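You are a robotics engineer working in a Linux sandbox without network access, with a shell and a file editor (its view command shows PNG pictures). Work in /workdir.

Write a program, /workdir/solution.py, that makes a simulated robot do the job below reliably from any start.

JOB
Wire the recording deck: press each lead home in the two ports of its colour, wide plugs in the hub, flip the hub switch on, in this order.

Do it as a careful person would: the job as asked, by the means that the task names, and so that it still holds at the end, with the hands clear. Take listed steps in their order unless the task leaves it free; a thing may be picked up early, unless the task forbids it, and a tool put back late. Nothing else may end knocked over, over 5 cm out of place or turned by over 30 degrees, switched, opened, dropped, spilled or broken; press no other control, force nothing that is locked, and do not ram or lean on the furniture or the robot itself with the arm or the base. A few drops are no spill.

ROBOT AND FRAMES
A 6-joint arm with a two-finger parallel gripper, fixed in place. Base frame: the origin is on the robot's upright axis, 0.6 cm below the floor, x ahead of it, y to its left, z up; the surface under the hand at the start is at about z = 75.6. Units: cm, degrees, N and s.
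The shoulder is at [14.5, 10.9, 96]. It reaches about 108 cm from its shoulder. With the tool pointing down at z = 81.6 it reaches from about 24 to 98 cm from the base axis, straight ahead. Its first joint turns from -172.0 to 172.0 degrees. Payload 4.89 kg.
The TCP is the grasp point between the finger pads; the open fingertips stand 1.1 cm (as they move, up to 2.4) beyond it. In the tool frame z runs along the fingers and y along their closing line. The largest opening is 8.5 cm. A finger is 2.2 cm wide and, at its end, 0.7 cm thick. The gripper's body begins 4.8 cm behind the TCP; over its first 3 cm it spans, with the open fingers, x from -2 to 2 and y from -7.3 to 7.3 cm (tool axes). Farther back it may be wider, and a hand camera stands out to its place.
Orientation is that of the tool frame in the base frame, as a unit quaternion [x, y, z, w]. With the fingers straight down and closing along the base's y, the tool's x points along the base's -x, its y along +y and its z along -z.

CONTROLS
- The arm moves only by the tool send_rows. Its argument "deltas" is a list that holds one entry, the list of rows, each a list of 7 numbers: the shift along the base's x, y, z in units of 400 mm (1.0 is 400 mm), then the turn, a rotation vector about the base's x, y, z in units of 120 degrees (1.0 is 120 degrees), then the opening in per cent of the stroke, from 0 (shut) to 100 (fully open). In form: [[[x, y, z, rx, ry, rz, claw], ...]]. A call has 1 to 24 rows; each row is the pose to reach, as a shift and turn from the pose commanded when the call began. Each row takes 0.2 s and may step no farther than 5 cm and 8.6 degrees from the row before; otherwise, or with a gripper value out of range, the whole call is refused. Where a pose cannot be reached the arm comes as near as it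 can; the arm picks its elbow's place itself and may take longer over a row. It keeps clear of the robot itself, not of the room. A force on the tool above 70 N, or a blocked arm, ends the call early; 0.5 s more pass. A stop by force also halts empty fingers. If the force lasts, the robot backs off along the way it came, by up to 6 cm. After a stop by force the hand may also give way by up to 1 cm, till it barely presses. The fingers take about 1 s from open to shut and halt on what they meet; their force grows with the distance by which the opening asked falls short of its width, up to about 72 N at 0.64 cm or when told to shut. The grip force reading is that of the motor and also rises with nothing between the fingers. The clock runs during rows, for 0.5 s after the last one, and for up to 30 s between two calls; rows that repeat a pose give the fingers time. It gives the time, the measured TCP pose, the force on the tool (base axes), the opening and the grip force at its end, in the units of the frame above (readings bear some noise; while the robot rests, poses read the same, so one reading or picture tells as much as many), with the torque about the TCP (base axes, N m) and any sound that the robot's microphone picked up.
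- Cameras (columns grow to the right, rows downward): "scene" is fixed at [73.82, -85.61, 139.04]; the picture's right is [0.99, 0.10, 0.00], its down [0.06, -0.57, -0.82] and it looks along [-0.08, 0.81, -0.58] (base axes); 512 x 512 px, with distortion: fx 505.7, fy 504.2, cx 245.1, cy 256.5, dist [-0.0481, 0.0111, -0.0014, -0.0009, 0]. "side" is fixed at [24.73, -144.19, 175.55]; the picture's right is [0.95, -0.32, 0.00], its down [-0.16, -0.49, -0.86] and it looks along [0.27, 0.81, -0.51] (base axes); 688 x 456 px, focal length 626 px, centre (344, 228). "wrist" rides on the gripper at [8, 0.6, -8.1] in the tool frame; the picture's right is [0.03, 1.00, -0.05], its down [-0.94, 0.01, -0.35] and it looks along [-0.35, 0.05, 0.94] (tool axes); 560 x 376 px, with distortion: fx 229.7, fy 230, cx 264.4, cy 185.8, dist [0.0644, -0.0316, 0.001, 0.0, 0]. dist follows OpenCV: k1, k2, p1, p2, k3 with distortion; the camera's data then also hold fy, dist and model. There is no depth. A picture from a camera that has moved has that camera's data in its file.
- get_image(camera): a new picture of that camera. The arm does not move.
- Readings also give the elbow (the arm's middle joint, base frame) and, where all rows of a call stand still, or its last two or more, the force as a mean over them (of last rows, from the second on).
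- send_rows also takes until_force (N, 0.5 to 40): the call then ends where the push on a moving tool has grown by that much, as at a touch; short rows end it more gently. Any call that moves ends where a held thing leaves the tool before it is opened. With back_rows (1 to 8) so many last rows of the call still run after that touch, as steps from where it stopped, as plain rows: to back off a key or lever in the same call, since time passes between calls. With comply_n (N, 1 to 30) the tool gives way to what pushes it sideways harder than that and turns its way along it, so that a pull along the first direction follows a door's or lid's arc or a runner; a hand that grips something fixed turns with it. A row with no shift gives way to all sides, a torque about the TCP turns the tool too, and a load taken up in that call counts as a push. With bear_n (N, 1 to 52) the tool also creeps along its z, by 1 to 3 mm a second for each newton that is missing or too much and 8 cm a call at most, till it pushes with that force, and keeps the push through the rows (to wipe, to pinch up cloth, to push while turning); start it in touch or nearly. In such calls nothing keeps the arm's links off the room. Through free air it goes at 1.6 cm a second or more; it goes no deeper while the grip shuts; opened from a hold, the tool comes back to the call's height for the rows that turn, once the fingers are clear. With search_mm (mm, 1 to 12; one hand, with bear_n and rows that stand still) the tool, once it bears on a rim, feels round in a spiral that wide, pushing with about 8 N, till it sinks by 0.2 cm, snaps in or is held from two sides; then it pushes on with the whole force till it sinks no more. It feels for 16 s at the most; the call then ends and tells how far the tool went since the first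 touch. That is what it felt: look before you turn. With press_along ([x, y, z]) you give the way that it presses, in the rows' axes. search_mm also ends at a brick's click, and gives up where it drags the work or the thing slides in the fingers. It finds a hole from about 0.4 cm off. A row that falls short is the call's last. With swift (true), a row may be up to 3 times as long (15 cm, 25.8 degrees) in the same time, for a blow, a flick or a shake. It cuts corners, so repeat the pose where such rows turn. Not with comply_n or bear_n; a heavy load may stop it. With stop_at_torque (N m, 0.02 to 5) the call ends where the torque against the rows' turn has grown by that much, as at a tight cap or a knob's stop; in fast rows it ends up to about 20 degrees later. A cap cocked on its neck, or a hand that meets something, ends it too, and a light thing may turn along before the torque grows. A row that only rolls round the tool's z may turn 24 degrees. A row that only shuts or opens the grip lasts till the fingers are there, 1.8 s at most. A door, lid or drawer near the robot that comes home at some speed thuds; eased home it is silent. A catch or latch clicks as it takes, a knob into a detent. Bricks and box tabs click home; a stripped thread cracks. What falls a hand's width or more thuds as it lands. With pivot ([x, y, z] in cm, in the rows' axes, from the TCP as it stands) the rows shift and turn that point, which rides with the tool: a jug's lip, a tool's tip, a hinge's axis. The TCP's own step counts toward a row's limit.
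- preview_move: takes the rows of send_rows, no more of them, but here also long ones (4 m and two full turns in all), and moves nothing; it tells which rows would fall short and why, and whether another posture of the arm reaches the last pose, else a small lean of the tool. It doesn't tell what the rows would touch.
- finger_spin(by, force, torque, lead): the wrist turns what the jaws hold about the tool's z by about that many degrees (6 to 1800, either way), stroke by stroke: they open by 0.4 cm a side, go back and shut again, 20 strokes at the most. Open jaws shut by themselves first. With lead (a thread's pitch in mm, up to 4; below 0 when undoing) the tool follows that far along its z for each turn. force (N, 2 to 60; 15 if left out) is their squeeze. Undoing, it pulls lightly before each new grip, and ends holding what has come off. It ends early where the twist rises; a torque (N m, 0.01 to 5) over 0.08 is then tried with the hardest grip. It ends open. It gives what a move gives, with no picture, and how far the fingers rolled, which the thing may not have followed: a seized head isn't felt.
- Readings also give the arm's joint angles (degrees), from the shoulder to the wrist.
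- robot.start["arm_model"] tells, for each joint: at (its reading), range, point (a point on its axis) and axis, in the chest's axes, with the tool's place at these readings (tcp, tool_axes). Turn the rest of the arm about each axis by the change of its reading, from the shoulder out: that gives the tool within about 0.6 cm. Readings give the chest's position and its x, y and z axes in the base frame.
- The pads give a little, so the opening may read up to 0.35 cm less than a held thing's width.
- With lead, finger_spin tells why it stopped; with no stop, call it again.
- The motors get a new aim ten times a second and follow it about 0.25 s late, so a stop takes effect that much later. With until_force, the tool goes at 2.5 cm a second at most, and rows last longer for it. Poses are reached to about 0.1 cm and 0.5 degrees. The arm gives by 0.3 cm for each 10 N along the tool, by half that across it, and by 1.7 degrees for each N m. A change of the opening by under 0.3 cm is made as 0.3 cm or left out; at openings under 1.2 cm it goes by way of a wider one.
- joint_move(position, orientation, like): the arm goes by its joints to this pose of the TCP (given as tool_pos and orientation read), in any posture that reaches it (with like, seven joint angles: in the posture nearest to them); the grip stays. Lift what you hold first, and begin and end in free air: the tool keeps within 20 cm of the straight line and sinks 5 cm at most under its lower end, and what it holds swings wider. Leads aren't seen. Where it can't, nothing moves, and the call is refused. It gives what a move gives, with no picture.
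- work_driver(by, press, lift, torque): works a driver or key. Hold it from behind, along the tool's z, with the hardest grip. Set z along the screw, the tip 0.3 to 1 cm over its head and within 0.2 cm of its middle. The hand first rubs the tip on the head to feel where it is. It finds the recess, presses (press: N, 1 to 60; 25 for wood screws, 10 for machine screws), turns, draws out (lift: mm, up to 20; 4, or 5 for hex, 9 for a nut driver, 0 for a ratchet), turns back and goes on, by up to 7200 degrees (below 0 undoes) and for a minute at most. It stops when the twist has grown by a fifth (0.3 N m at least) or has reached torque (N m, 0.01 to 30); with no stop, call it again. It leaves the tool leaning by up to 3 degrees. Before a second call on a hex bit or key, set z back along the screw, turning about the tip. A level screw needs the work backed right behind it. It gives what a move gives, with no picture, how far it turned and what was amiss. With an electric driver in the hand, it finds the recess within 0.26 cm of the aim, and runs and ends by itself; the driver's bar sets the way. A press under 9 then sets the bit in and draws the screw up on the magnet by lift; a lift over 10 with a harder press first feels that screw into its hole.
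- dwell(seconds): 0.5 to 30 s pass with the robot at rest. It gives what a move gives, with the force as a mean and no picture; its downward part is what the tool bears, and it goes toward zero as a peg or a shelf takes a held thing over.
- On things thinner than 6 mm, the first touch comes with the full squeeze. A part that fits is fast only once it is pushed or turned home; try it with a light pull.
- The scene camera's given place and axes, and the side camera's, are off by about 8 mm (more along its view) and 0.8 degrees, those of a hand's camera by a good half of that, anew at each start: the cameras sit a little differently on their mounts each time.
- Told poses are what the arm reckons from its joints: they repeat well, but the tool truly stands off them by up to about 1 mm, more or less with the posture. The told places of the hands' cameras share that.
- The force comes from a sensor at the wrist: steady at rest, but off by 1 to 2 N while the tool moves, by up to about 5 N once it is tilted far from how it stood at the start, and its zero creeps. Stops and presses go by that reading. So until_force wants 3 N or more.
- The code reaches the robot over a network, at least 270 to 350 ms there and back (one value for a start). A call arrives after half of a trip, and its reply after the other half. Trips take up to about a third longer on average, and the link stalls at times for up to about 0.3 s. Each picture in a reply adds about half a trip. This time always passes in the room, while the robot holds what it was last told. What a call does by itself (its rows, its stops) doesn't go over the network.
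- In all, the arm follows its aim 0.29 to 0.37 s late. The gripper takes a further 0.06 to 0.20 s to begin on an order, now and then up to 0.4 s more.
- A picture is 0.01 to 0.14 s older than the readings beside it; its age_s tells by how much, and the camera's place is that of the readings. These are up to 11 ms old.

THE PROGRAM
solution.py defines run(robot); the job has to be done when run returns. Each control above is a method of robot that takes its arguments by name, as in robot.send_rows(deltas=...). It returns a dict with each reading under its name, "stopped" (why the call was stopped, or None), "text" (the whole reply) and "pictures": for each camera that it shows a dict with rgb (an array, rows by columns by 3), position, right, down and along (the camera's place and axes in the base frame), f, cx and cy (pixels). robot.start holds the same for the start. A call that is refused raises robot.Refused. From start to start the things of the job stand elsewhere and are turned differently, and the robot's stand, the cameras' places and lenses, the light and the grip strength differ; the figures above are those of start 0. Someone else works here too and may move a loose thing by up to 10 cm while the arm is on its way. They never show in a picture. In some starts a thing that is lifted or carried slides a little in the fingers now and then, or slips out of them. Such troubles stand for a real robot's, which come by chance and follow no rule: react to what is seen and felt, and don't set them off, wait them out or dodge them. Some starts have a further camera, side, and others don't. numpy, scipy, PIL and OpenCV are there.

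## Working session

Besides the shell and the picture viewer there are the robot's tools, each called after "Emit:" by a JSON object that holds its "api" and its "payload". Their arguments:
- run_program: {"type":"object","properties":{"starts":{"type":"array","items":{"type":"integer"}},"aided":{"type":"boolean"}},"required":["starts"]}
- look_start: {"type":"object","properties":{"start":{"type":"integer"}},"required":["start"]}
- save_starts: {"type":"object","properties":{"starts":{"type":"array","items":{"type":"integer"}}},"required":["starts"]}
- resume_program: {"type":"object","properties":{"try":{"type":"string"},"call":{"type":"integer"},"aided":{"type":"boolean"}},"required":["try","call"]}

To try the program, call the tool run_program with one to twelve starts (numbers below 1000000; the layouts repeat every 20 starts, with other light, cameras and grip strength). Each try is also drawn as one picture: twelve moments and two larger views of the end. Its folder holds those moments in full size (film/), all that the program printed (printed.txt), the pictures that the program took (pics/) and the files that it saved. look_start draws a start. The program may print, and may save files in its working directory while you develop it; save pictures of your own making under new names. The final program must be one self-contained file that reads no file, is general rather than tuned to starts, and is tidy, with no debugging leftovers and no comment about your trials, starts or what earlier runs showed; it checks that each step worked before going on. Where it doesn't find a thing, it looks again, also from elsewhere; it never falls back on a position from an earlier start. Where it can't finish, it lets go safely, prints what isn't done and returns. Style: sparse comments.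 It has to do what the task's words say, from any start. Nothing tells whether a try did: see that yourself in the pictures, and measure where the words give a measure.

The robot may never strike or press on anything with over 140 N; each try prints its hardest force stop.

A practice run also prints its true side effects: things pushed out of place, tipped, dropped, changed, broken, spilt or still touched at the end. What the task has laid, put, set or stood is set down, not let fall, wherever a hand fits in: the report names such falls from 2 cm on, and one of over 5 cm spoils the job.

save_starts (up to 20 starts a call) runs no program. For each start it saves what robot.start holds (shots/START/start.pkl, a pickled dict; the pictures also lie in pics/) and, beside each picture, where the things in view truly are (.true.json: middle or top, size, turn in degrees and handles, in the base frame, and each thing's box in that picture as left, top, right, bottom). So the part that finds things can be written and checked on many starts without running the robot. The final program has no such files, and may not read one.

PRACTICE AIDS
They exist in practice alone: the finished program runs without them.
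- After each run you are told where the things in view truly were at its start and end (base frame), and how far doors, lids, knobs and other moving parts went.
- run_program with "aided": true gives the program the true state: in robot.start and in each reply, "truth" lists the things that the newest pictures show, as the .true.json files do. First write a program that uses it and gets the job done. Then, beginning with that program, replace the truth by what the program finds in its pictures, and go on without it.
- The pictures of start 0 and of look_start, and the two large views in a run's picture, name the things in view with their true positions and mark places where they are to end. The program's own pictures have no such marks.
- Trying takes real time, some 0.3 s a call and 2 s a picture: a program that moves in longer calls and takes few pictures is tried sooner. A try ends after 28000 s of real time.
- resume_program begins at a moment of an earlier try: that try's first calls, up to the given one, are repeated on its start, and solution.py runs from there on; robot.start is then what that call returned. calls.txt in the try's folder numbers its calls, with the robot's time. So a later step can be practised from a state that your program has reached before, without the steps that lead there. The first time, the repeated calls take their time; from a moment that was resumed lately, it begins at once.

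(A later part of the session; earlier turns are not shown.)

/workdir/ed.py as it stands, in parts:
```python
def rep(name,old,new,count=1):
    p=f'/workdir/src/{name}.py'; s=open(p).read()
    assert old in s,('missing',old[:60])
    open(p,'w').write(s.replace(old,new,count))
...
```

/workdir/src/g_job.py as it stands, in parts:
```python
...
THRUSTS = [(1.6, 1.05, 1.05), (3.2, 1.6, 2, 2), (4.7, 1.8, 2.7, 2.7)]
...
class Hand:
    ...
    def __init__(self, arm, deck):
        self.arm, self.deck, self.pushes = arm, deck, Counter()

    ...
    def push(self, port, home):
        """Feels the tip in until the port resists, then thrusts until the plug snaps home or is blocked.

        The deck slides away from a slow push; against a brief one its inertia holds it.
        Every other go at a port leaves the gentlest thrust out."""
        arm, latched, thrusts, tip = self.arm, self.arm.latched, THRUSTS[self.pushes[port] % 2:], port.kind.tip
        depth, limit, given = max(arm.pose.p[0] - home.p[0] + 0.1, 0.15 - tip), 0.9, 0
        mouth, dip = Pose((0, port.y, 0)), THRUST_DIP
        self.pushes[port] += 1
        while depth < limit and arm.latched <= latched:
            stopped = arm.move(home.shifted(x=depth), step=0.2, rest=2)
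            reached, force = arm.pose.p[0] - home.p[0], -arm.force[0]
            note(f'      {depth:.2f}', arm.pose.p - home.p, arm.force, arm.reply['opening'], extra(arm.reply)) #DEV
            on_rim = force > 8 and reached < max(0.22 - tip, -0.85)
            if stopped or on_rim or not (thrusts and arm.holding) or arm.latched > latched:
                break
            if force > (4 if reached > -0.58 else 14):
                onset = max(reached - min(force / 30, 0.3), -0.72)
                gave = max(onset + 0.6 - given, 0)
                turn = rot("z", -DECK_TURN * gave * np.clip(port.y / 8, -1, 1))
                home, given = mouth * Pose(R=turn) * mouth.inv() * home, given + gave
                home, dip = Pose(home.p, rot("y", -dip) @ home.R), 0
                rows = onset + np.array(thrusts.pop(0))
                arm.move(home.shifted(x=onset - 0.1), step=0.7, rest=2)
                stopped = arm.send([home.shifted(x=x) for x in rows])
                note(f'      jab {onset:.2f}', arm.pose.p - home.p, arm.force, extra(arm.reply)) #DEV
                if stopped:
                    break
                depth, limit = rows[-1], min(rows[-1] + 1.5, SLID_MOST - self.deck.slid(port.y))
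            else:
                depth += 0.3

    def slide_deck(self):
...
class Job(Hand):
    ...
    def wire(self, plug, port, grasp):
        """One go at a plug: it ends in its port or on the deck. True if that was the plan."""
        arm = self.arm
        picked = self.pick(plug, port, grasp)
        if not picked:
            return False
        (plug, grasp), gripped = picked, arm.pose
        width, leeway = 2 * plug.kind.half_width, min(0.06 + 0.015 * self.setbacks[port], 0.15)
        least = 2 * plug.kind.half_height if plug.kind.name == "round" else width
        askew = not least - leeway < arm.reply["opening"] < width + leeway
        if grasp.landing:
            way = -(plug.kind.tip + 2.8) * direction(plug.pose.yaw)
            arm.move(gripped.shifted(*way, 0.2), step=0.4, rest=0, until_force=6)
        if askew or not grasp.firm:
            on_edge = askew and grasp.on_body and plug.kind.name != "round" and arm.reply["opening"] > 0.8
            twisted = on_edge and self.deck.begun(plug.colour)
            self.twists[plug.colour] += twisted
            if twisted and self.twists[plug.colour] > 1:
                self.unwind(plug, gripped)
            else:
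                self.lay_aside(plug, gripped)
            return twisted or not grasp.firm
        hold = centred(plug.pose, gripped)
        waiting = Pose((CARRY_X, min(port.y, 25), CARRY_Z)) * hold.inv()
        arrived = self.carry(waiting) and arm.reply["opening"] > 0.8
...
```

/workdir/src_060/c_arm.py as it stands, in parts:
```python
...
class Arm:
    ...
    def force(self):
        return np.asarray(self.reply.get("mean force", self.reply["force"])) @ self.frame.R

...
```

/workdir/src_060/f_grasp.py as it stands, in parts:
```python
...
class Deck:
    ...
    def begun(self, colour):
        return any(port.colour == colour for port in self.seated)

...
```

```bash
cd /workdir && python - <<'EOF'
from ed import *
rep('g_job','self.arm, self.deck, self.pushes = arm, deck, Counter()','self.arm, self.deck, self.evaded = arm, deck, Counter()')
rep('g_job','''        The deck slides away from a slow push; against a brief one its inertia holds it.
        Every other go at a port leaves the gentlest thrust out."""
        arm, latched, thrusts, tip = self.arm, self.arm.latched, THRUSTS[self.pushes[port] % 2:], port.kind.tip
''','''        The deck slides away from a slow push; against a brief one its inertia holds it.
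        The hardest thrust is left out if the deck stands firm, the gentlest after it has evaded them all."""
        arm, latched, thrusts, tip = self.arm, self.arm.latched, THRUSTS[self.evaded[port] % 2:], port.kind.tip
''')
rep('g_job','''        self.pushes[port] += 1
''','')
rep('g_job','''                rows = onset + np.array(thrusts.pop(0))
''','''                thrust = thrusts.pop(0)
                rows = onset + np.array(thrust)
''')
rep('g_job','''                if stopped:
                    break
                depth, limit = rows[-1]''','''                if stopped:
                    break
                self.evaded[port] += thrust == THRUSTS[-1]
                if -arm.force[0] > 16 and THRUSTS[-1] in thrusts:
                    thrusts.pop()
                depth, limit = rows[-1]''')
rep('g_job','''        askew = not least - leeway < arm.reply["opening"] < width + leeway
''','''        opening = arm.reply["opening"]
        askew = not least - leeway < opening < width + leeway
''')
rep('g_job','''            on_edge = askew and grasp.on_body and plug.kind.name != "round" and arm.reply["opening"] > 0.8
            twisted = on_edge and self.deck.begun(plug.colour)
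''','''            on_edge = plug.kind.name != "round" and (0.8 < opening < width - 0.2 or opening > width + 0.15)
            twisted = on_edge and grasp.on_body and self.deck.begun(plug.colour)
''')
EOF
./build.sh final && python lint.py && cat src/a_geom.py src/b_deck.py src/d_ports.py
```

```text
1870 solution.py
undefined set() set()
unused ['run', '__call__', '__mul__']
long []
"""Wire the recording deck: seat the twelve plugs in their ports, then slide the hub switch on.

Lengths are in cm. The deck frame has its origin on the deck's top under the middle of the
row of ports, x into the ports, y along the row and z up.
"""
from collections import Counter, deque, namedtuple
from functools import lru_cache
from itertools import permutations, product

import cv2
import numpy as np
from scipy import ndimage
from scipy.optimize import least_squares
from scipy.spatial import cKDTree
from scipy.spatial.transform import Rotation

DECK_Z = 76.4
DECK_SIZE = (33.0, 63.0)
DECK_THICK = 1.2
FACE_FROM_MIDDLE = 10.5
NEAR_EDGE = -26.2


def rot(axis, degrees):
    return Rotation.from_euler(axis, degrees, degrees=True).as_matrix()


def rotvec(vector):
    return cv2.Rodrigues(np.asarray(vector, float))[0]


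def wrap(degrees):
    return (degrees + 180) % 360 - 180


class Pose:
    """A rigid frame: p is its origin and the columns of R are its axes."""

    def __init__(self, p=(0, 0, 0), R=np.eye(3)):
        self.p, self.R = np.array(p, float), np.array(R, float)

    def __call__(self, points):
        return np.asarray(points, float) @ self.R.T + self.p

    def __mul__(self, other):
        return Pose(self(other.p), self.R @ other.R)

    def inv(self):
        return Pose(-self.p @ self.R, self.R.T)

    def shifted(self, x=0.0, y=0.0, z=0.0):
        return Pose(self.p + (x, y, z), self.R)

    @property
    def yaw(self):
        return np.degrees(np.arctan2(self.R[1, 0], self.R[0, 0]))


def between(start, goal, step, turn):
    """Poses on the way to the goal, at most so many cm and degrees apart."""
    spin = Rotation.from_matrix(goal.R @ start.R.T).as_rotvec()
    count = int(max(np.linalg.norm(goal.p - start.p) / step, np.degrees(np.linalg.norm(spin)) / turn)) + 1
    return [Pose(start.p + t * (goal.p - start.p), rotvec(t * spin) @ start.R)
            for t in np.arange(1, count + 1) / count]


def lattice(xs, ys, zs):
    return np.stack(np.meshgrid(xs, ys, zs, indexing="ij"), -1).squeeze()


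def sample(image, uv, outside=0.0):
    flat = uv.reshape(-1, 2).astype(np.float32)
    count = len(flat)
    flat = np.resize(flat, (count // 1024 + 1, 1024, 2))
    values = cv2.remap(image, flat, None, cv2.INTER_LINEAR, borderValue=(outside,) * 4)
    values = values.reshape((-1,) + image.shape[2:])[:count]
    return values.reshape(uv.shape[:-1] + image.shape[2:])


class View:
    """A picture with its lens; pose is the camera's place in the frame worked in."""

    def __init__(self, picture):
        self.rgb = np.asarray(picture["rgb"], np.float32)
        axes = np.array([picture["right"], picture["down"], picture["along"]], float).T
        self.told = Pose(picture["position"], Rotation.from_matrix(axes).as_matrix())
        self.pose = self.told
        self.focal = np.array([picture["f"], picture.get("fy", picture["f"])], float)
        self.centre = np.array([picture["cx"], picture["cy"]], float)
        self.dist = np.array(picture.get("dist", np.zeros(5)), float)
        self.clear = np.ones(self.rgb.shape[:2], np.float32)

    def project(self, points, pose=None):
        pose = pose or self.pose
        q = (np.asarray(points, float) - pose.p) @ pose.R
        depth = np.maximum(q[..., 2], 1e-3)
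        x, y = q[..., 0] / depth, q[..., 1] / depth
        k1, k2, p1, p2, k3 = self.dist
        r2 = np.minimum(x * x + y * y, 2.6)
        gain = 1 + r2 * (k1 + r2 * (k2 + r2 * k3))
        x, y = np.clip(x, -9, 9), np.clip(y, -9, 9)
        u = x * gain + 2 * p1 * x * y + p2 * (r2 + 2 * x * x)
        v = y * gain + 2 * p2 * x * y + p1 * (r2 + 2 * y * y)
        return np.stack([u, v], -1) * self.focal + self.centre


def warmth(view):
    rgb = cv2.GaussianBlur(view.rgb, (0, 0), 0.8) + 8
    return np.clip(np.log((rgb[..., 0] + rgb[..., 1]) / (2 * rgb[..., 2])), -0.1, 0.7)


def deck_outline(margin):
    """Points just off the plate's near side and its two ends, from the plate's middle."""
    hx, hy = DECK_SIZE[0] / 2, DECK_SIZE[1] / 2
    xs, ys = np.arange(1 - hx, hx - 7), np.arange(1 - hy, hy)
    return np.vstack([lattice(-hx - margin, ys, 0), lattice(xs, hy + margin, 0),
                      lattice(xs, -hy - margin, 0)])


def find_deck(views):
    """The grey plate on the wooden table, as a rough deck frame."""
    axis = np.arange(-130.0, 130.0)
    tops = [sample(warmth(v), v.project(lattice(axis, axis, DECK_Z)), np.nan)
            for v in views]
    best = (-1, None)
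    for yaw in np.arange(-180, 180, 2.0):
        turned = lattice(np.arange(10.0, 130), np.arange(-110.0, 110), 0) @ rot("z", yaw).T
        score = 0
        for top in tops:
            image = sample(top, turned[..., 1::-1] - axis[0], np.nan)
            across = np.nan_to_num(np.clip(np.roll(image, 1, 0) - np.roll(image, -1, 0), -0.3, 0.3))
            along = np.nan_to_num(np.clip(np.roll(image, 1, 1) - np.roll(image, -1, 1), -0.3, 0.3))
            across = np.roll(cv2.blur(across, (int(DECK_SIZE[1]), 3)), int(DECK_SIZE[0] / 2), 0)
            along = np.roll(cv2.blur(along, (3, int(DECK_SIZE[0]) - 6)), 3, 0)
            half = int(DECK_SIZE[1] / 2)
            score = score + 2 * across + np.roll(along, half, 1) - np.roll(along, -half, 1)
        peak = np.unravel_index(np.argmax(score), score.shape)
        if score[peak] > best[0]:
            best = (score[peak], np.array([*turned[peak][:2], yaw]))

    maps = [warmth(v) for v in views]

    def contrast(guess, margin):
        plate = Pose((*guess[:2], DECK_Z), rot("z", guess[2]))
        steps = [sample(m, v.project(plate(deck_outline(margin))), np.nan)
                 - sample(m, v.project(plate(deck_outline(-margin))), np.nan)
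                 for v, m in zip(views, maps)]
        return np.nan_to_num(np.clip(steps, -0.3, 0.3)).mean()

    guess = best[1]
    for step in (1.0, 1.0, 0.5, 0.5, 0.25):
        trials = guess + step * lattice(*[(0, -1, 1)] * 3).reshape(-1, 3)
        guess = max(trials, key=lambda t: contrast(t, 1.5) + contrast(t, 0.6))
    plate = Pose((*guess[:2], DECK_Z), rot("z", guess[2]))
    return plate * Pose((FACE_FROM_MIDDLE, 0, 0))


LABEL_SIZE = (2.6, 2.8)
PORT_Z = 2.4
PORT_COUNT = 12
PAD_HALF = 1.1
PAD_THICK = 0.72


def tip_reach(gap):
    """How far the fingertips stand beyond the TCP at this opening."""
    return np.interp(gap, (0, 1.2, 2.6, 4.0, 6.0, STROKE), (2.42, 2.41, 2.34, 2.21, 1.87, 1.1))


def finger_boxes(gap):
    """The fingers as boxes (low corner, high corner) in the tool frame."""
    tip, half = tip_reach(gap), gap / 2
    one = np.array([[(-PAD_HALF, half, tip - 3.8), (PAD_HALF, half + PAD_THICK, tip)],
                    [(-0.8, half + 0.5, tip - 4.0), (0.8, half + 1.45, tip - 1.3)],
                    [(-1.95, half + 0.2, tip - 9.0), (1.95, half + 1.9, tip - 3.8)],
                    [(-1.4, half + 1.0, tip - 9.0), (1.4, half + 4.2, tip - 4.4)]])
    return np.concatenate([one, one * (1, -1, 1)])


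def mask_fingers(view, tool, gap):
    clear = np.ones(view.rgb.shape[:2], np.uint8)
    for low, high in finger_boxes(gap):
        corners = view.project(tool(lattice(*zip(low, high)).reshape(-1, 3)))
        cv2.fillConvexPoly(clear, cv2.convexHull(np.round(corners).astype(np.int32)), 0)
    view.clear = clear.astype(np.float32)


def seen(view, points, margin=0):
    clear = view.clear
    if margin:
        clear = cv2.erode(clear, np.ones((2 * margin + 1,) * 2, np.uint8))
    return sample(clear, view.project(points)) > 0.99


def label_response(view, face):
    """How much each place of the face (1 mm cells, y by z) looks like the middle of a label."""
    uv = view.project(face)
    image = np.log(sample(view.rgb, uv) + 12)
    hy, hz = (int(round(5 * s)) for s in LABEL_SIZE)
    upright, level = cv2.blur(image, (2 * hz - 7, 1)), cv2.blur(image, (1, 2 * hy - 7))

    def ring(out):
        return np.array([np.roll(upright, s * (hy + out), 0) for s in (1, -1)]
                        + [np.roll(level, s * (hz + out), 1) for s in (1, -1)])

    inner = ring(-4)
    fill = inner.mean(0)
    drop = np.abs(fill - ring(1)).max(-1)
    uneven = np.abs(inner - fill).max(-1).mean(0)
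    response = np.clip(0.5 * drop.min(0) + 0.5 * np.minimum(drop, 0.6).mean(0) - uneven, 0, 0.5)
    sight = face - view.pose.p
    facing = sight[..., 0] > 0.45 * np.linalg.norm(sight, axis=-1)
    clear = cv2.blur(sample(view.clear, uv), (2 * hz, 2 * hy)) > 0.97
    return np.where(clear & facing, response, np.nan)


def labels_on(views, plane):
    """The most label-like places in one level row on this plane, and their strengths."""
    face = plane(lattice(0, np.arange(-36, 36, 0.1), np.arange(-2.0, 6.8, 0.1)))
    maps = np.array([label_response(v, face) for v in views])
    spread = np.array([cv2.GaussianBlur(np.nan_to_num(m), (0, 0), 1.5) for m in maps])
    mean = spread.sum(0) / np.maximum(np.isfinite(maps).sum(0), 2)
    row = np.argmax((mean ** 2).sum(0))
    line = mean[:, max(row - 2, 0):row + 3].max(1)
    line[:20] = line[-20:] = 0
    peaks = np.flatnonzero((line == ndimage.maximum_filter1d(line, 55)) & (line > 0.03))
    peaks = np.sort(peaks[np.argsort(-line[peaks])[:PORT_COUNT]])
    return face[peaks, row], line[peaks]


def find_labels(views):
    """The clearest labels, from the plane on which all the views agree."""
    def trial(x, yaw):
        places, strengths = labels_on(views, Pose((x, 0, 0), rot("z", yaw)))
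        return strengths.sum(), x, yaw, places[strengths > 0.4 * strengths.max(initial=0)]

    best = max((trial(x, 0) for x in np.arange(-5, 5.1, 1.0)), key=lambda t: t[0])
    for step in (0.8, 0.4):
        best = max((trial(best[1] + step * i, best[2] + 1.5 * step * j)
                    for i in (-1, 0, 1) for j in (-1, 0, 1)), key=lambda t: t[0])
    return best[3]


def label_sights(view, port):
    """Where a label's edges are mirror images: a list of (pixel, direction in which it holds)."""
    sight = port - view.pose.p
    if sight[0] < 0.5 * np.linalg.norm(sight):
        return []
    face = port + lattice(0, np.arange(-30, 31) / 10, np.arange(-30, 31) / 10)
    response = cv2.GaussianBlur(np.nan_to_num(label_response(view, face)), (0, 0), 1)[17:-17, 17:-17]
    port = face[17:-17, 17:-17].reshape(-1, 3)[response.argmax()]
    if response.max() < 0.06 or not seen(view, port + lattice(0, (-1.7, 0, 1.7), (-1.8, 0, 1.8)), 6).all():
        return []
    middle, out, along = port.copy(), np.arange(-0.7, 0.701, 0.02), np.linspace(-0.9, 0.9, 19)
    clean = {}
    for reach in (10, 5, 3):
        for axis, half in ((1, LABEL_SIZE[0] / 2), (2, LABEL_SIZE[1] / 2)):
            slopes = []
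            for side in (1, -1):
                points = np.zeros((len(out), len(along), 3))
                points[..., axis], points[..., 3 - axis] = side * (half + out[:, None]), along
                profile = sample(view.rgb, view.project(middle + points)).mean(1)
                slopes.append(ndimage.gaussian_filter1d(profile, 1.5, axis=0, order=1))
            window = np.exp(-0.5 * ((out[:, None] - 0.05) / 0.22) ** 4)
            shifts = np.arange(-reach, reach + 1)
            one = np.array([np.roll(slopes[0], -s, 0) * window for s in shifts])
            two = np.array([np.roll(slopes[1], s, 0) * window for s in shifts])
            match = (one * two).sum((1, 2))
            likeness = match / np.sqrt((one ** 2).sum((1, 2)) * (two ** 2).sum((1, 2)) + 1e-9)
            k = int(np.clip(np.argmax(match), 1, len(shifts) - 2))
            a, b, c = match[k - 1:k + 2]
            middle[axis] += 0.02 * (shifts[k] + np.clip(0.5 * (a - c) / min(a - 2 * b + c, -1e-9), -1, 1))
            clean[axis] = likeness[k] > 0.87
    if not clean[1]:
        return []
    if not clean[2]:
        middle[2] = port[2]
    pixel = view.project(middle)
    lines = [view.project(middle + 0.1 * np.eye(3)[3 - axis]) - pixel for axis in clean if clean[axis]]
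    return [(*pixel, *np.array([-line[1], line[0]]) / np.linalg.norm(line)) for line in lines]


def adjust(views, ports, fix):
    """Fits the ports and the error of the camera's mount to all sightings of the labels."""
    told = [v.pose * fix.inv() for v in views]
    sights = [np.array([(k, *sight) for k, port in enumerate(ports) for sight in label_sights(v, port)])
              .reshape(-1, 5) for v in views]
    which = [s[:, 0].astype(int) for s in sights]
    count = len(ports)

    def unpack(x):
        row = Pose((x[6], 0, x[7]), rotvec((x[8], 0, x[9])))
        places = row(lattice(0, x[10:10 + count], PORT_Z))
        return Pose(x[:3], rotvec(x[3:6])), row, places, x[10 + count:].reshape(-1, 3)

    def misses(x):
        mount, _, places, wobble = unpack(x)
        return np.concatenate([
            ((v.project(places[k], (t * mount).shifted(*w)) - s[:, 1:3]) * s[:, 3:]).sum(1)
            for v, t, k, s, w in zip(views, told, which, sights, wobble)])

    def residuals(x):
        return np.concatenate([misses(x) / 0.15, x[:3] / 0.5, x[3:6] / 0.012, [x[8] / 0.003],
                               x[10:10 + count] - ports[:, 1], x[10 + count:] / 0.02])

    slope, x0 = np.polyfit(ports[:, 1], ports[:, 0], 1)
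    start = np.r_[fix.p, Rotation.from_matrix(fix.R).as_rotvec(), x0, ports[:, 2].mean() - PORT_Z,
                  0, -slope, ports[:, 1], np.zeros(3 * len(views))]
    x = least_squares(residuals, start, loss="soft_l1", x_scale="jac", max_nfev=40).x
    fix, row, places, _ = unpack(x)
    sightings = np.bincount(np.concatenate(which)[abs(misses(x)) < 0.5], minlength=count) #DEV
    note('  adjust', fix.p, sightings, len(misses(x)) - sightings.sum(), np.median(abs(misses(x))).round(3), abs(unpack(x)[3]).max().round(2)) #DEV
    return row, row.inv()(places), fix


def survey(arm):
    """Sets the arm's frame on the deck, calibrates its camera and returns the ports and views."""
    def tour(stations):
        for x, y, z, *angles in stations:
            arm.move(Pose((x, y, z), attitude(*angles)), rest=2)
            views.append(arm.look())

    def refine(ports):
        if len(ports) < 4:
            return ports
        row, ports, arm.mount_fix = adjust(views, ports, arm.mount_fix)
        arm.frame = arm.frame * row
        for view in views:
            arm.place(view)
        return ports

    views = []
    tour([(-16, y, 17, 0, 20) for y in (-16, 0, 16)])
    ports = refine(find_labels(views))
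    if len(ports) < 4:
        return ports, views
    tour([(-7, 20, 8, 0, 12), (-7, 20, 7, 25, 28), (-8, 12, 9, -25, 25, 15), (-7, 8, 7, 0, 12),
          (-7, 0, 7, 35, 25), (-8, -2, 9, -35, 25, -20), (-7, -8, 7, 0, 12), (-8, -14, 9, 30, 25, 20),
          (-8, -24, 8, -25, 25), (-7, -24, 8, 0, 12)])
    refine(refine(ports))
    return refine(labels_on(views[3:], Pose())[0]), views


def deck_shift(views, places):
    """How far the deck has slid from its frame, and how many sightings of its labels agree."""
    xs, ys = np.arange(-4.5, 6.1, 0.3), np.arange(-35, 35, 0.1)
    faces = [lattice(x, ys, PORT_Z + np.arange(-18, 19) / 10) for x in xs]
    likeness = np.float32([sum(np.nan_to_num(label_response(view, face))[:, 16:21].max(1) for view in views)
                           for face in faces])
    trials = lattice(np.arange(-4, 5.3, 0.2), np.arange(-5, 5.1, 0.2), np.arange(-0.12, 0.121, 0.006)).reshape(-1, 3)
    spots = np.stack([(trials[:, 1:2] + places[:, 1] - ys[0]) / 0.1,
                      (trials[:, :1] - trials[:, 2:] * places[:, 1] - xs[0]) / 0.3], -1)
    guess = trials[sample(likeness, spots).sum(1).argmax()]

    def moved(x):
        return Pose((*x[:2], 0), rotvec((0, 0, x[2])))

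    sights = [(view, place, np.array(sight)) for view in views for place in places
              for sight in label_sights(view, moved(guess)(place))]

    def residuals(x):
        misses = [(view.project(moved(x)(place)) - sight[:2]) @ sight[2:] for view, place, sight in sights]
        return np.r_[np.array(misses) / 0.2, (x - guess) / (0.3, 0.3, 0.015)]

    x = least_squares(residuals, guess, loss="cauchy", x_scale="jac").x
    note('  shift', guess * (1, 1, 27), x * (1, 1, 27), len(sights), (abs(residuals(x)[:-3]) < 2.5).sum()) #DEV
    return moved(x), np.sum(abs(residuals(x)[:-3]) < 2.5)
```

```bash
cd /workdir && cat src/e_plugs.py src/f_plan.py src/dev.py
```

```text
Kind = namedtuple("Kind", "name half_width half_height rounding tip tip_half_width")
WIDE = Kind("wide", 0.85, 0.45, 0.15, 1.0, 0.6)
NARROW = Kind("narrow", 0.65, 0.45, 0.15, 0.8, 0.42)
JACK = Kind("round", 0.6, 0.55, 0.33, 1.5, 0.18)
BARREL = Kind("round", 0.6, 0.55, 0.33, 1.0, 0.25)
LEADS = {"red": (WIDE, NARROW), "orange": (JACK, JACK), "yellow": (WIDE, NARROW),
         "green": (WIDE, NARROW), "blue": (BARREL, BARREL), "white": (WIDE, NARROW)}
HUES = {"red": (-35, 12), "orange": (12, 33), "yellow": (33, 68), "green": (90, 165),
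        "blue": (195, 250)}
WARM_HUES = (3, 21, 45)
BODY_HALF = 1.3
SLEEVE_END = -2.1

# A plug's frame lies in the middle of its body, x toward its metal tip.
Plug = namedtuple("Plug", "colour kind pose score")
Port = namedtuple("Port", "colour kind y")
# A lead's lane is the range of y that it takes up in front of the ports.
Lead = namedtuple("Lead", "colour plugs ends cord lane")


def seat(port):
    return Pose((-BODY_HALF - 0.05, port.y, PORT_Z))


def on_ground(points):
    """The points of the plate, or of the table beside it, that lie under these."""
    x, y, _ = np.moveaxis(points, -1, 0)
    beside = (abs(y) > DECK_SIZE[1] / 2 + 0.2) | (x < NEAR_EDGE - 0.2)
    return np.stack([x, y, -DECK_THICK * beside], -1)


def flat(pose):
    return Pose(on_ground(pose.p), rot("z", pose.yaw))


def ramp(values, low, high):
    return np.clip((values - low) / (high - low), 0, 1)


def paint(view, points, mask=None):
    """Marks the convex outline of these points in a mask of the view's size."""
    mask = np.zeros(view.rgb.shape[:2], np.uint8) if mask is None else mask
    pixels = np.clip(view.project(points).reshape(-1, 2), -2000, 2000)
    return cv2.fillConvexPoly(mask, cv2.convexHull(np.round(pixels * 4).astype(np.int32)), 1, shift=2)


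def background(image, size):
    small = np.clip(image * 50, 0, 255).astype(np.uint8)[::4, ::4]
    return cv2.resize(cv2.medianBlur(small, size), image.shape[1::-1]).astype(np.float32) / 50


def table_colour(view):
    rim = deck_outline(1.2) - (FACE_FROM_MIDDLE, 0, DECK_THICK)
    rim = rim[seen(view, rim)]
    return np.median(sample(view.balanced, view.project(rim)), 0) if len(rim) else np.ones(3)


def read_colours(view):
    """Adds to the view, for each colour, how surely (member) and strongly (tint) pixels show it."""
    hx, hy = DECK_SIZE[0] / 2 + FACE_FROM_MIDDLE - 1.5, DECK_SIZE[1] / 2 - 0.7
    plate = lattice(np.linspace(-hx, 0, 28), np.linspace(-hy, hy, 64), 0).reshape(-1, 3)
    plate = plate[(plate - view.pose.p) @ view.pose.R[:, 2] > 1]
    on_plate = paint(view, plate) > 0
    rgb = cv2.GaussianBlur(view.rgb, (0, 0), 0.6) + 1
    bare = on_plate & (view.clear > 0)
    view.balanced = rgb = rgb / np.median(rgb[bare][::7], 0)
    hue = (cv2.cvtColor(rgb, cv2.COLOR_RGB2HSV)[..., 0] + 60) % 360 - 60
    high, low = rgb.max(-1), rgb.min(-1)
    vivid = (high - low) / np.sqrt(high + 0.1)
    view.lead_hues = hue[bare & (vivid > 0.6)]
    hue -= view.cast

    shade = rgb / high[..., None]
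    table = table_colour(view)
    around = background(np.where(on_plate[..., None], table, rgb), 11) + 0.01
    away = np.minimum(*(np.abs(shade - tone / tone.max(-1, keepdims=True)).max(-1) for tone in (table, around)))
    inside = paint(view, np.vstack([plate, plate + (5, 0, 0)])) > 0
    unlike_table = np.where(inside, 1, ramp(away, 0.1, 0.2)).astype(np.float32)

    view.member, view.tint = {}, {}
    for colour, (first, last) in HUES.items():
        level = 0.25 if colour == "green" else 0.4
        in_band = ramp(hue, first - 3, first + 3) * ramp(hue, last + 3, last - 3)
        view.member[colour] = in_band * ramp(vivid, 0.7 * level, 1.3 * level) * unlike_table
        view.tint[colour] = in_band * (high - low)
    window = np.ones((int(3.6 * view.focal[0] / max(view.pose.p[2] - 3, 8)),) * 2, np.uint8)
    ground = np.maximum(background(np.where(bare, low, 1), 31), cv2.morphologyEx(low, cv2.MORPH_OPEN, window))
    pale = ramp(low / high, 0.64, 0.76)
    view.member["white"] = ramp(low / np.maximum(ground, 0.7), 1.35, 1.85) * pale * unlike_table
    view.tint["white"] = low
    view.lead = np.clip(sum(view.member.values()), 0, 1)
    strength = np.where(view.member["white"] > 0.1, low - ground, high - low)
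    view.thin = view.lead * ramp(strength / (cv2.dilate(strength, np.ones((5, 5))) + 1e-3), 0.35, 0.6)
    view.free = view.clear
    return view


def colour_cast(views):
    """How far the light shifts the hues of the red, orange and yellow leads, which lie close together."""
    offsets = np.concatenate([view.lead_hues for view in views])[::5, None] - WARM_HUES
    return max(range(-8, 10), key=lambda cast: np.sqrt(np.exp(-((offsets - cast) / 5) ** 2).sum(0)).sum() - 0.01 * abs(cast))


def label_colours(views, places):
    """The colours of six labels, one of each: the palest is white, the others go by hue. Empty if they don't fit."""
    shades = []
    for place in places:
        spots = place + lattice(0, (-0.9, 0, 0.9), (-0.9, 0.9)).reshape(-1, 3)
        facing = sorted((v for v in views if seen(v, spots, 4).all()), key=lambda v: np.linalg.norm(v.pose.p - place))
        if not facing:
            return []
        shades.append(np.median([sample(v.balanced, v.project(spots)) for v in facing[:3]], (0, 1)))
    hues, saturations, _ = cv2.cvtColor(np.float32([shades]), cv2.COLOR_RGB2HSV)[0].T
    hues = np.where(saturations == saturations.min(), np.inf, (hues + 60) % 360 - 60)
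    if not all(first - 10 < hue < last + 10 for hue, (first, last) in zip(np.sort(hues), HUES.values())):
        return []
    return [(*HUES, "white")[rank] for rank in hues.argsort().argsort()]


def box(x0, x1, half_y, half_z):
    return lattice((x0, x1), (-half_y, half_y), (-half_z, half_z)).reshape(-1, 3)


def plug_parts(kind, grow=0.0):
    """Corners of the body, the sleeve with the start of the cord, and the metal tip."""
    return (box(-BODY_HALF - grow, BODY_HALF + grow, kind.half_width + grow, kind.half_height + grow),
            box(SLEEVE_END - 0.5, -BODY_HALF, 0.33 + grow, 0.3 + grow),
            box(BODY_HALF, BODY_HALF + kind.tip + grow, kind.tip_half_width + grow, 0.22 + grow))


def within(pixels, corners):
    hull = cv2.convexHull(corners.astype(np.float32))[:, 0]
    edge, arm = np.roll(hull, -1, 0) - hull, pixels[:, None] - hull
    side = edge[:, 0] * arm[..., 1] - edge[:, 1] * arm[..., 0]
    return (side >= 0).all(1) | (side <= 0).all(1)


def silhouette(plug, view):
    """Points on the plug's outline in this view and their outward normals, in its own frame."""
    kind, pose = plug.kind, plug.pose
    eye = pose.inv()(view.pose.p)
    core = plug_parts(kind, -kind.rounding)[0]
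    ring = core[cv2.convexHull(view.project(pose(core)).astype(np.float32), returnPoints=False)[:, 0]]
    edges = np.roll(ring, -1, 0) - ring
    normals = np.cross(edges, ring - eye)
    spans = np.linalg.norm(normals, axis=1)
    normals *= (np.sign((normals * ring).sum(1)) / spans)[:, None]
    counts = np.round(spans / np.linalg.norm(eye) / 0.15).astype(int)
    index = np.repeat(np.arange(len(ring)), counts)
    share = np.concatenate([(np.arange(n) + 0.5) / max(n, 1) for n in counts])[:, None]
    normals = normals[index]
    points = ring[index] + share * edges[index] + kind.rounding * normals

    body, sleeve = (view.project(pose(part)) for part in plug_parts(kind, 0.05)[:2])
    beyond = view.project(pose(points + 0.1 * normals))
    keep = ~within(beyond, sleeve)
    flank = np.cross((1, 0, 0), eye) / np.hypot(*eye[1:])
    flanks = np.repeat([flank, -flank], 4, 0)
    xs = np.tile(np.linspace(-1.55, -2.0, 4), 2)[:, None]
    cone = xs * (1, 0, 0) + (0.36 + 0.11 * (xs + BODY_HALF)) * flanks
    shown = ~within(view.project(pose(cone + 0.1 * flanks)), body)
    return np.vstack([points[keep], cone[shown]]), np.vstack([normals[keep], flanks[shown]])


def find_edges(plug, view, reach):
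    """Outline points with the pixels where the plug's colour ends, the normals and what is visible."""
    points, normals = silhouette(plug, view)
    pixels = view.project(plug.pose(points))
    outward = (view.project(plug.pose(points + 0.05 * normals)) - pixels) / 0.05
    scale = np.linalg.norm(outward, axis=1, keepdims=True)
    outward /= scale
    span = max(reach * scale.mean(), 2.0)
    steps = np.arange(-span - 3, span + 3.01, 0.25)
    line = pixels[:, None] + steps[:, None] * outward[:, None]
    tint = sample(view.tint[plug.colour], line)
    fall = -ndimage.gaussian_filter1d(tint, 2, axis=1, order=1, mode="nearest") * 4
    inner, outer = np.roll(tint, 7, 1), np.roll(tint, -10, 1)
    if plug.colour == "white":
        ends = outer < inner * np.where(np.roll(sample(view.member["white"], line), -10, 1) < 0.5, 0.85, 0.7)
    else:
        member = sample(view.member[plug.colour], line)
        ends = (np.roll(member, 6, 1) > 0.5) & (outer < 0.5 * inner)
        fall *= 1 - 0.8 * np.roll(member, -12, 1)
    merit = fall * ends * (np.abs(steps) <= span) * np.exp(-0.5 * (steps / span) ** 2)
    merit *= (fall >= np.roll(fall, 1, 1)) & (fall > np.roll(fall, -1, 1))
    best, rows = merit.argmax(1), np.arange(len(points))
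    visible = sample(view.free, pixels) > 0.9
    found = visible & (merit[rows, best] > 0.025)
    return points[found], line[rows, best][found], outward[found], visible.sum()


def fit_plug(plug, views, prior, spread, reaches=(0.3, 0.2, 0.12)):
    """Fits the plug to its outlines near a prior pose (spread: cm and degrees in its own axes).

    The score of the result is the share of the visible outline that was met."""
    spread = np.r_[spread[:3], np.radians(spread[3:])]
    start = prior.inv() * plug.pose
    x = np.r_[start.p, cv2.Rodrigues(start.R)[0].ravel()]
    for reach in reaches:
        edges = [find_edges(plug, view, reach) for view in views]

        def misses(x):
            pose = prior * Pose(x[:3], rotvec(x[3:]))
            return np.concatenate([((view.project(pose(points)) - pixels) * outward).sum(1)
                                   for view, (points, pixels, outward, _) in zip(views, edges)])

        first = misses(x)
        slopes = np.array([misses(x + 1e-3 * e) - first for e in np.eye(6)]).T / 1e-3
        change = np.zeros(6)
        for scale in (reach * 8, reach * 5, 0.5):
            weights = 1 / (1 + ((first + slopes @ change) / scale) ** 2) / 0.8 ** 2
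            change = -np.linalg.solve(slopes.T * weights @ slopes + np.diag(spread ** -2.0),
                                      slopes.T * weights @ first + x / spread ** 2)
        x = x + change
        met = np.exp(-0.5 * ((first + slopes @ change) / 0.8) ** 2).sum()
        plug = plug._replace(pose=prior * Pose(x[:3], rotvec(x[3:])),
                             score=met / (sum(e[3] for e in edges) + 5))
    return plug


def coverage(plug, views, points):
    """How well these points of the plug show its colour; other leads in front count by half."""
    total = weight = 0
    for view in views:
        pixels = view.project(plug.pose(points))
        own, free = sample(view.member[plug.colour], pixels), sample(view.free, pixels)
        hidden = sample(view.lead, pixels) - own
        total += (free * (own + 0.1 * hidden)).sum()
        weight += (free * (1 - 0.7 * hidden)).sum()
    return (total + 0.5) / (weight + 1)


def body_points(kind):
    return lattice(np.linspace(-1.1, 1.1, 7), np.linspace(-1, 1, 5) * (kind.half_width - 0.15),
                   kind.half_height - 0.2).reshape(-1, 3)


def refine_lying(plug, views):
    """Refines a plug that lies on the deck and scores how well it explains the views."""
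    views = [v for v in views if seen(v, plug.pose(body_points(plug.kind))).mean() > 0.5]
    if not views:
        return plug._replace(score=0.0)
    plug = fit_plug(plug, views, flat(plug.pose).shifted(z=plug.kind.half_height), (0.5, 0.5, 0.1, 4, 6, 15))
    body = coverage(plug, views, body_points(plug.kind))
    sleeve = coverage(plug, views, lattice(np.linspace(-1.5, -2.5, 6), 0, 0))
    ahead = coverage(plug, views, lattice(BODY_HALF + plug.kind.tip + np.linspace(0.3, 0.9, 4), 0, 0))
    level = flat(plug.pose).shifted(z=plug.kind.half_height)
    pitched = abs(plug.pose.R[2, 0]) > 0.04
    if plug.pose.p[2] < level.p[2] + (0.06 if pitched else 0.2):
        plug = plug._replace(pose=level)
    around = coverage(plug, views, lattice((-2, -1, 0, 1), (-1.3, 1.3), 0).reshape(-1, 3))
    score = (0.3 + 0.7 * plug.score) * body * (0.4 + 0.6 * sleeve) * (1 - 0.15 * ahead) * (1 - 0.7 * around ** 3)
    return plug._replace(score=score)


CELL = 0.1
MAP_X, MAP_Y = np.arange(-34, 0.01, CELL), np.arange(-46, 36.01, CELL)


def on_map(image, points):
    return sample(image, (points[..., 1::-1] - (MAP_Y[0], MAP_X[0])) / CELL)


def top_maps(views):
    """For each colour, the deck seen from above; the steepest views count most."""
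    cells = on_ground(lattice(MAP_X, MAP_Y, 0)) + (0, 0, 0.6)
    sums = {colour: [0, 1e-4] for colour in LEADS}
    for view in views:
        pixels, sight = view.project(cells), cells - view.pose.p
        weight = sample(view.free, pixels) * (sight[..., 2] ** 2 / (sight ** 2).sum(-1)) ** 3
        lead = sample(view.lead, pixels)
        for colour, pair in sums.items():
            own = sample(view.member[colour], pixels)
            pair[0] += weight * (own + 0.04 * (lead - own))
            pair[1] += weight * (1 - 0.85 * (lead - own))
    return {colour: (total / weight).astype(np.float32) for colour, (total, weight) in sums.items()}


def plug_guesses(top, colour, kind):
    """The poses at which a template of body and sleeve matches a top map best."""
    i, j = np.nonzero(cv2.blur(top, (9, 9))[::2, ::2] > 0.6)
    spots = on_ground(lattice(MAP_X, MAP_Y, 0)[2 * i, 2 * j]) + (0, 0, kind.half_height)
    spots = spots[on_map(cv2.blur(top, (61, 61)), spots) < 0.6]
    w = kind.half_width
    zones = [(1.0, lattice(np.linspace(-1.15, 1.15, 6), (0.15 - w, 0, w - 0.15), 0)),
             (0.4, lattice((-1.6, -1.9, -2.2, -2.5), 0, 0)),
             (-0.3, lattice((-1, -0.35, 0.35, 1), (-w - 0.3, w + 0.3), 0)),
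             (-0.2, lattice((-1.75, -2.1), (-0.7, 0.7), 0)),
             (-0.2, lattice((1.7, BODY_HALF + kind.tip + 0.4), (0.1 - w, 0, w - 0.1), 0))]
    yaws = np.arange(-180, 180, 10)
    turns = rot("z", yaws[:, None])
    scores = np.zeros((len(spots), len(yaws)))
    for weight, zone in zones if len(spots) else ():
        turned = np.einsum("aij,kj->aki", turns, zone.reshape(-1, 3))
        scores += weight * on_map(top, spots[:, None, None] + turned).mean(-1)
    guesses = []
    while len(guesses) < 6 and scores.max(initial=0) > 0.6:
        k, a = np.unravel_index(scores.argmax(), scores.shape)
        if len(guesses) > 1 and scores[k, a] < 0.75 * guesses[1].score:
            break
        guesses.append(Plug(colour, kind, Pose(spots[k], turns[a]), scores[k, a]))
        scores[np.ix_(np.linalg.norm(spots - spots[k], axis=1) < 0.85, abs(wrap(yaws - yaws[a])) < 45)] = 0
    return guesses


def overlap(one, two):
    inside = np.abs(two.pose.inv()(one.pose(body_points(one.kind))))
    return np.mean((inside[:, 0] < BODY_HALF) & (inside[:, 1] < two.kind.half_width))


def find_plugs(views, tops, ports):
    """The loose plugs that belong into these ports, as far as the views show them."""
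    plugs = []
    for colour in LEADS:
        kinds = [port.kind for port in ports if port.colour == colour]
        found = {}
        for kind in set(kinds):
            fits = [refine_lying(guess, views) for guess in plug_guesses(tops[colour], colour, kind)]
            found[kind] = [plug for plug in fits if plug.score > 0.35] + [None]

        def worth(choice):
            clash = len(choice) == 2 and max(overlap(*choice), overlap(*choice[::-1]))
            return sum(plug.score - 0.25 for plug in choice) - 1.5 * clash

        choices = [[plug for plug in pick if plug] for pick in product(*(found[k] for k in kinds))]
        plugs += max(choices, key=worth)
    return plugs


def distance_to(places, points):
    return cKDTree(places[:, :2]).query(points[..., :2])[0]


def find_lead(colour, tops, plugs):
    """A lead as its top map shows it, or None; thick places stand in for plugs that weren't found."""
    cells = lattice(MAP_X, MAP_Y, 0.3)
    top, rival = tops[colour], np.max([tops[other] for other in tops if other != colour], 0)
    cord = (top > 0.4) & (cv2.blur(top, (45, 45)) < 0.6) & (cv2.blur(top - 0.8 * rival, (5, 5)) > 0)
    pieces = ndimage.label(cv2.dilate(np.uint8(cord), np.ones((15, 15))))[0]
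    sizes = np.bincount(pieces[cord & (cells[..., 0] > -26)], minlength=1)
    if sizes.max() < 200:
        return None
    cord &= np.isin(pieces, np.flatnonzero(sizes > 0.25 * sizes.max()))
    plugs = [plug for plug in plugs if plug.colour == colour]
    thickness = cv2.blur(np.float32(cord), (13, 13))
    ends = [plug.pose.p for plug in plugs] or cells[thickness > 0.9 * thickness.max()]
    ys = np.r_[cells[cord & (cells[..., 0] > -16)][:, 1], np.array(ends)[:, 1]]
    return Lead(colour, plugs, np.array(ends), cells[cord][::3], np.percentile(ys, (1, 99)))


BERTHS = np.linspace(-27, 27, 11)
HALF_LANE = 4.6
LOOP_LENGTH = 17.3


def shared(one, two):
    """How far ranges overlap; below zero, the gap between them."""
    return np.minimum(one[..., 1], two[..., 1]) - np.maximum(one[..., 0], two[..., 0])


def remote(lane, span):
    return ramp(shared(lane, span), -2, -14)


def touch(one, two):
    """How far two leads lie across each other, from 0 to 1."""
    return (distance_to(one.cord, two.cord).min() < 0.45) * ramp(shared(one.lane, two.lane), 0.5, 3.5)


def stacking(contact, levels):
    """How much the lead of each column lies on top of the lead of each row."""
    return (levels > levels[:, None]) * contact


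def plan_work(leads, levels, efforts, deck):
    """The next lead, with the berth to lay it in, or with None if it is to be wired.

    A seated cord traps what lies under it, so leads are moved until they can be wired in an
    order in which each lies on top and comes to lie over no loose one."""
    count = len(leads)
    spans = np.array([deck.span(lead.colour) for lead in leads])
    begun = np.array([deck.begun(lead.colour) for lead in leads])
    ranks = np.array(list(permutations(range(count))))
    precedes = (ranks[:, :, None] < ranks[:, None]).reshape(len(ranks), -1).astype(float)
    encloses = shared(spans[:, None], spans) >= np.ptp(spans, axis=1)
    berths = BERTHS[:, None] + (-HALF_LANE, HALF_LANE)
    crossed = sum((0.7 * ramp(shared(berths, deck.span(port.colour)), 0, 3) for port in deck.seated), 0 * BERTHS)

    def weigh(spent, step, lanes, contact, levels):
        stack = stacking(contact, levels)
        buries = ramp(shared(spans[:, None] + (-2, 2), lanes), 0.3, 3.5)
        orders = precedes @ (3 * buries + 3 * stack + 2.5 * encloses + 4 * begun).ravel()
        fetching = np.maximum(1.6 * remote(lanes, spans), 0.8 * stack.max(0)).sum() + 0.3 * stack.sum()
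        step = step or (leads[ranks[orders.argmin()].argmin()], None)
        return spent + orders.min() + fetching, spent, step, lanes, contact, levels

    contact = np.array([[touch(one, two) for one in leads] for two in leads])
    best = weigh(0, None, np.array([lead.lane for lead in leads]), contact, levels)
    plans = [best]
    for depth in range(5):
        longer = []
        for _, spent, step, lanes, contact, levels in plans:
            costs = spent + efforts + 9 * begun + 3 * stacking(contact, levels).sum(1)
            for k, b in np.argwhere((costs[:, None] < best[0]) & (abs(lanes.mean(1)[:, None] - BERTHS) > 6)):
                moved, touching = np.arange(count) == k, contact.copy()
                touching[k] = touching[:, k] = ramp(shared(berths[b], lanes), 0, 2.5)
                longer.append(weigh(costs[k] + crossed[b], step if depth else (leads[k], BERTHS[b]),
                                    np.where(moved[:, None], berths[b], lanes), touching,
                                    np.where(moved, levels.max() + 1, levels)))
        plans = sorted(longer, key=lambda plan: plan[0])[:50]
        best = min([best] + plans, key=lambda plan: plan[0])
    note('  plan', round(best[0], 1), ' '.join(f'{l.colour[0].upper()}[{l.lane[0]:.0f},{l.lane[1]:.0f}]{len(l.plugs)}' + (f'>{q.mean():.0f}' if q[0] != l.lane[0] else '') for l, q in zip(leads, best[3]))) #DEV
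    return best[2]


def loop_place(colour, middle, leeway, tops):
    """Where the bend of a lead is best laid so that it and its plugs rest on the bare deck."""
    others = np.clip(sum(top for other, top in tops.items() if other != colour), 0, 1)
    crowd = cv2.blur(np.maximum(others, np.float32(0.5 * (abs(MAP_Y) > DECK_SIZE[1] / 2 - 0.5))), (55, 45))
    places = lattice(np.arange(-25.5, -22.4, 0.5), np.arange(BERTHS[0], BERTHS[-1], 0.5), 0).reshape(-1, 3)
    cost = ((places[:, 1] - middle) / leeway) ** 2 + 0.1 * abs(places[:, 0] + 25)
    cost += 12 * on_map(cv2.blur(others, (27, 33)), places)
    cost += sum(6 * on_map(crowd, places + (LOOP_LENGTH, y, 0)) for y in (-3.7, 3.7))
    return places[cost.argmin()]


def free_spots(colour, start, leads, tops, deck):
    """Places for laying down the end of a lead that lies at start, the best first, with their costs."""
    spots = lattice(np.arange(-14, -5.4, 0.75), np.arange(-27, 24.1, 0.75), 0).reshape(-1, 3)
    others = np.clip(sum(tops.values()) - 0.7 * tops[colour], 0, 1)
    way = distance_to(start[None], spots)
    cost = 14 * on_map(cv2.blur(others, (50, 55)), spots) + 0.08 * way + 1.5 * ramp(way, 4, 2)
    cost += 0.05 * abs(spots[:, 0] + 8) + 0.03 * np.maximum(-shared(spots[:, (1, 1)], deck.span(colour)), 0)
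    for lead in leads:
        if lead.colour != colour:
            cost += ramp(shared(spots[:, (1, 1)], lead.lane), -3, 0)
            continue
        for mate in (plug.pose.p for plug in lead.plugs if np.linalg.norm(plug.pose.p - start) > 0.9):
            cost += 2 * ramp(distance_to(mate[None], spots), 6.5, 3)
            cost += 1.5 * ((spots[:, 1] - mate[1]) * (start[1] - mate[1]) < 0)
    order = np.argsort(cost)
    return spots[order], cost[order]


import pickle as _pk, traceback as _tb
from PIL import Image as _Im
np.set_printoptions(precision=2, suppress=True, linewidth=200)
DEV_ROUNDS = 55
_D = {'notes': None, 'job': None, 'robot': None, 'save': True}
def note(*a):
    if _D['notes'] is None: _D['notes'] = open('notes.txt', 'w')
    print(*a, file=_D['notes'], flush=True)
class Logger:
    def __init__(s, robot):
        s._r = robot; s.start = robot.start; s.Refused = robot.Refused; s.log = [('start', {}, robot.start)]; s.truth = []
    def __getattr__(s, name):
        def call(**kw):
            r = getattr(s._r, name)(**kw)
            q = dict(r)
            if r.get('pictures'):
                q['pictures'] = {c: {**p, 'rgb': cv2.imencode('.png', np.asarray(p['rgb'], np.uint8))[1]} for c, p in r['pictures'].items()}
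                s.truth = r.get('truth', [])
            else: q.pop('truth', None)
            s.log.append((name, kw, q))
            return r
        return call
def ncalls(): return len(_D['robot'].log) - 1
def register(job):
    _D['job'] = job; a = job.arm
    note('frame', a.frame.p, round(a.frame.yaw, 1), a.mount.p, ' '.join(f'{p.colour[0]}{p.y:.2f}' for p in job.deck.ports))
def extra(r, n=60):
    return [l[:n] for l in r['text'].split('\n') if not l.startswith(('chest', 'elbow', 'joint', 'time', 'tool_pos', 'orient', 'force', 'mean f', 'wrist_t', 'opening', 'gripper_f'))] or ''
def leverage(arm):
    e = arm.pose((-1.1, 0, 2.41)); F = np.array(arm.reply['force']) @ arm.frame.R
    return f"P {-(np.array(arm.reply['wrist_torque']) @ arm.frame.R * 100 + np.cross(arm.pose.p - e, F))[1] / 2.8:.0f}"
def tell(self, port, s):
    arm = self.arm; t = ''
    if not _D['robot'].truth: return
    for q in arm.listen(arm.robot.get_image(camera='wrist'))['truth']:
        P = arm.frame.inv()(q['centre'])
        if q['name'] == f'{port.kind.name} {port.colour} plug' and abs(P[1] - port.y) < 2.5 and P[0] > -3.5:
            t = f"plug {P - (0, port.y, 0)} yaw {(q['yaw'] - arm.frame.yaw) % 180 - 90:.0f} tilt {q['tilt'] - 90}"
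    note('     @' + s, arm.pose((-1.1, 0, 2.41)) - (0, port.y, 0), t)
def _true(plug):
    F = _D['job'].arm.frame
    T = [(F.inv() * Pose(t['centre'], rot('z', t['yaw'] + 90)) * Pose((2.1 - t['size'][2] / 2, 0, 0)), t['tilt']) for t in _D['robot'].truth if t['name'] == f'{plug.kind.name} {plug.colour} plug']
    if not T: return ''
    P, tilt = min(T, key=lambda t: np.linalg.norm(t[0].p - plug.pose.p))
    return f'true {plug.pose.inv()(P.p)} {wrap(P.yaw - plug.pose.yaw):.0f} tilt {tilt}'
def _draw(v, plugs, s):
    im = cv2.resize(np.clip(v.balanced * 70, 0, 255).astype(np.uint8), None, fx=s, fy=s, interpolation=cv2.INTER_CUBIC)
    for p in plugs:
        for q in (v.project(p.pose(silhouette(p, v)[0])) + .5) * s - .5: cv2.circle(im, tuple(np.round(q).astype(int).tolist()), 0, (255, 0, 255), -1)
    return im
def _crop(im, q, name):
    if _D['save']: _Im.fromarray(cv2.getRectSubPix(im, (300, 300), (float(q[0]), float(q[1])))).save(f'd{ncalls():04d}_{name}.jpg', quality=90)
def show_grasp(job, plug, g, v):
    t = flat(plug.pose).inv() * g.tool
    note('   grasp', f'cost {g.cost:.2f} firm {g.firm} body {g.on_body} gap {g.gap:.2f}' + (f' PART {(g.landing.p - g.tool.p).round(1)}' if g.landing else ''), t((0, 0, SHUT_REACH)), f'skew {heading(t):.0f} lean {np.degrees(np.arcsin(-g.tool.R[2, 0])):.0f} z {plug.pose.p[2]:.2f}', _true(plug))
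    im = _draw(v, [plug], 2)
    for s in (1, -1):
        c = g.tool([(x, s * (g.gap / 2 + y), SHUT_REACH) for x, y in ((-1.1, 0), (1.1, 0), (1.1, .72), (-1.1, .72))])
        cv2.polylines(im, [np.round(v.project(c) * 2).astype(np.int32)], True, (0, 255, 255))
    _crop(im, v.project(plug.pose((-1, 0, 0))) * 2, 'grasp')
def show_pinch(tool, v, gap):
    im = _draw(v, [], 2)
    for s in (1, -1):
        c = tool([(x, s * (gap / 2 + y), SHUT_REACH) for x, y in ((-1.1, 0), (1.1, 0), (1.1, .72), (-1.1, .72))])
        cv2.polylines(im, [np.round(v.project(c) * 2).astype(np.int32)], True, (0, 255, 255))
    _crop(im, v.project(tool((0, 0, SHUT_REACH))) * 2, 'grasp')
def keep_state(job):
    a, d = job.arm, job.deck
    _D.setdefault('frames', []).append((ncalls(), a.frame.p, a.frame.R, [k for k, p in enumerate(d.ports) if p in d.seated]))
    _D.setdefault('levels', {})[ncalls()] = dict(job.levels), {k: v for k, v in job.shifts.items() if isinstance(k, str)}
    if _D['save']: _pk.dump({'fix': (a.mount_fix.p, a.mount_fix.R), 'told': (a.told_mount.p, a.told_mount.R), 'ports': [(p.colour, p.y) for p in d.ports], 'frames': _D['frames'], 'levels': _D['levels']}, open('cal.pkl', 'wb'))
def show_held(job, plug, hold, fit, v):
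    d = (job.arm.pose * hold).inv() * fit.pose
    note('   held', d.p, f'pitch {Rotation.from_matrix(d.R).as_rotvec(degrees=True)[1]:.1f} score {fit.score:.2f} kept {plug.score:.2f}', _true(fit))
    _crop(_draw(v, [fit], 3), v.project(fit.pose.p) * 3, 'held')
def show_round(job, views, plugs):
    cells = lattice(np.arange(-31, 3, .1), np.arange(-44, 36, .1), 0.5); tot = 0; wt = 1e-12
    for v in views:
        px = v.project(cells); s = cells - v.pose.p; w = (sample(v.clear, px) > .99) * (s[..., 2] ** 2 / (s ** 2).sum(-1)) ** 25
        tot = tot + sample(v.balanced, px) * w[..., None]; wt = wt + w[..., None]
    im = np.clip(tot / wt * 70, 0, 255).astype(np.uint8)
    for p in plugs:
        c = p.pose([(x * 1.3, y * p.kind.half_width, 0) for x, y in ((-1, -1), (1, -1), (1.8, 0), (1, 1), (-1, 1))])
        cv2.polylines(im, [np.round((c[:, 1::-1] + (44, 31)) * 10).astype(np.int32)], True, (255, 0, 255))
    cv2.putText(im, f'call {ncalls()}', (5, 15), 0, .5, (255, 255, 255))
    if _D['save']: _Im.fromarray(im).save(f'd{ncalls():04d}_round.jpg', quality=90)
_run = run
def run(robot):
    _D['robot'] = robot = Logger(robot)
    try: _run(robot)
    except Exception: note(_tb.format_exc()); print('EXC')
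    finally:
        if _D['save']: _pk.dump(robot.log, open('log.pkl', 'wb'))
```

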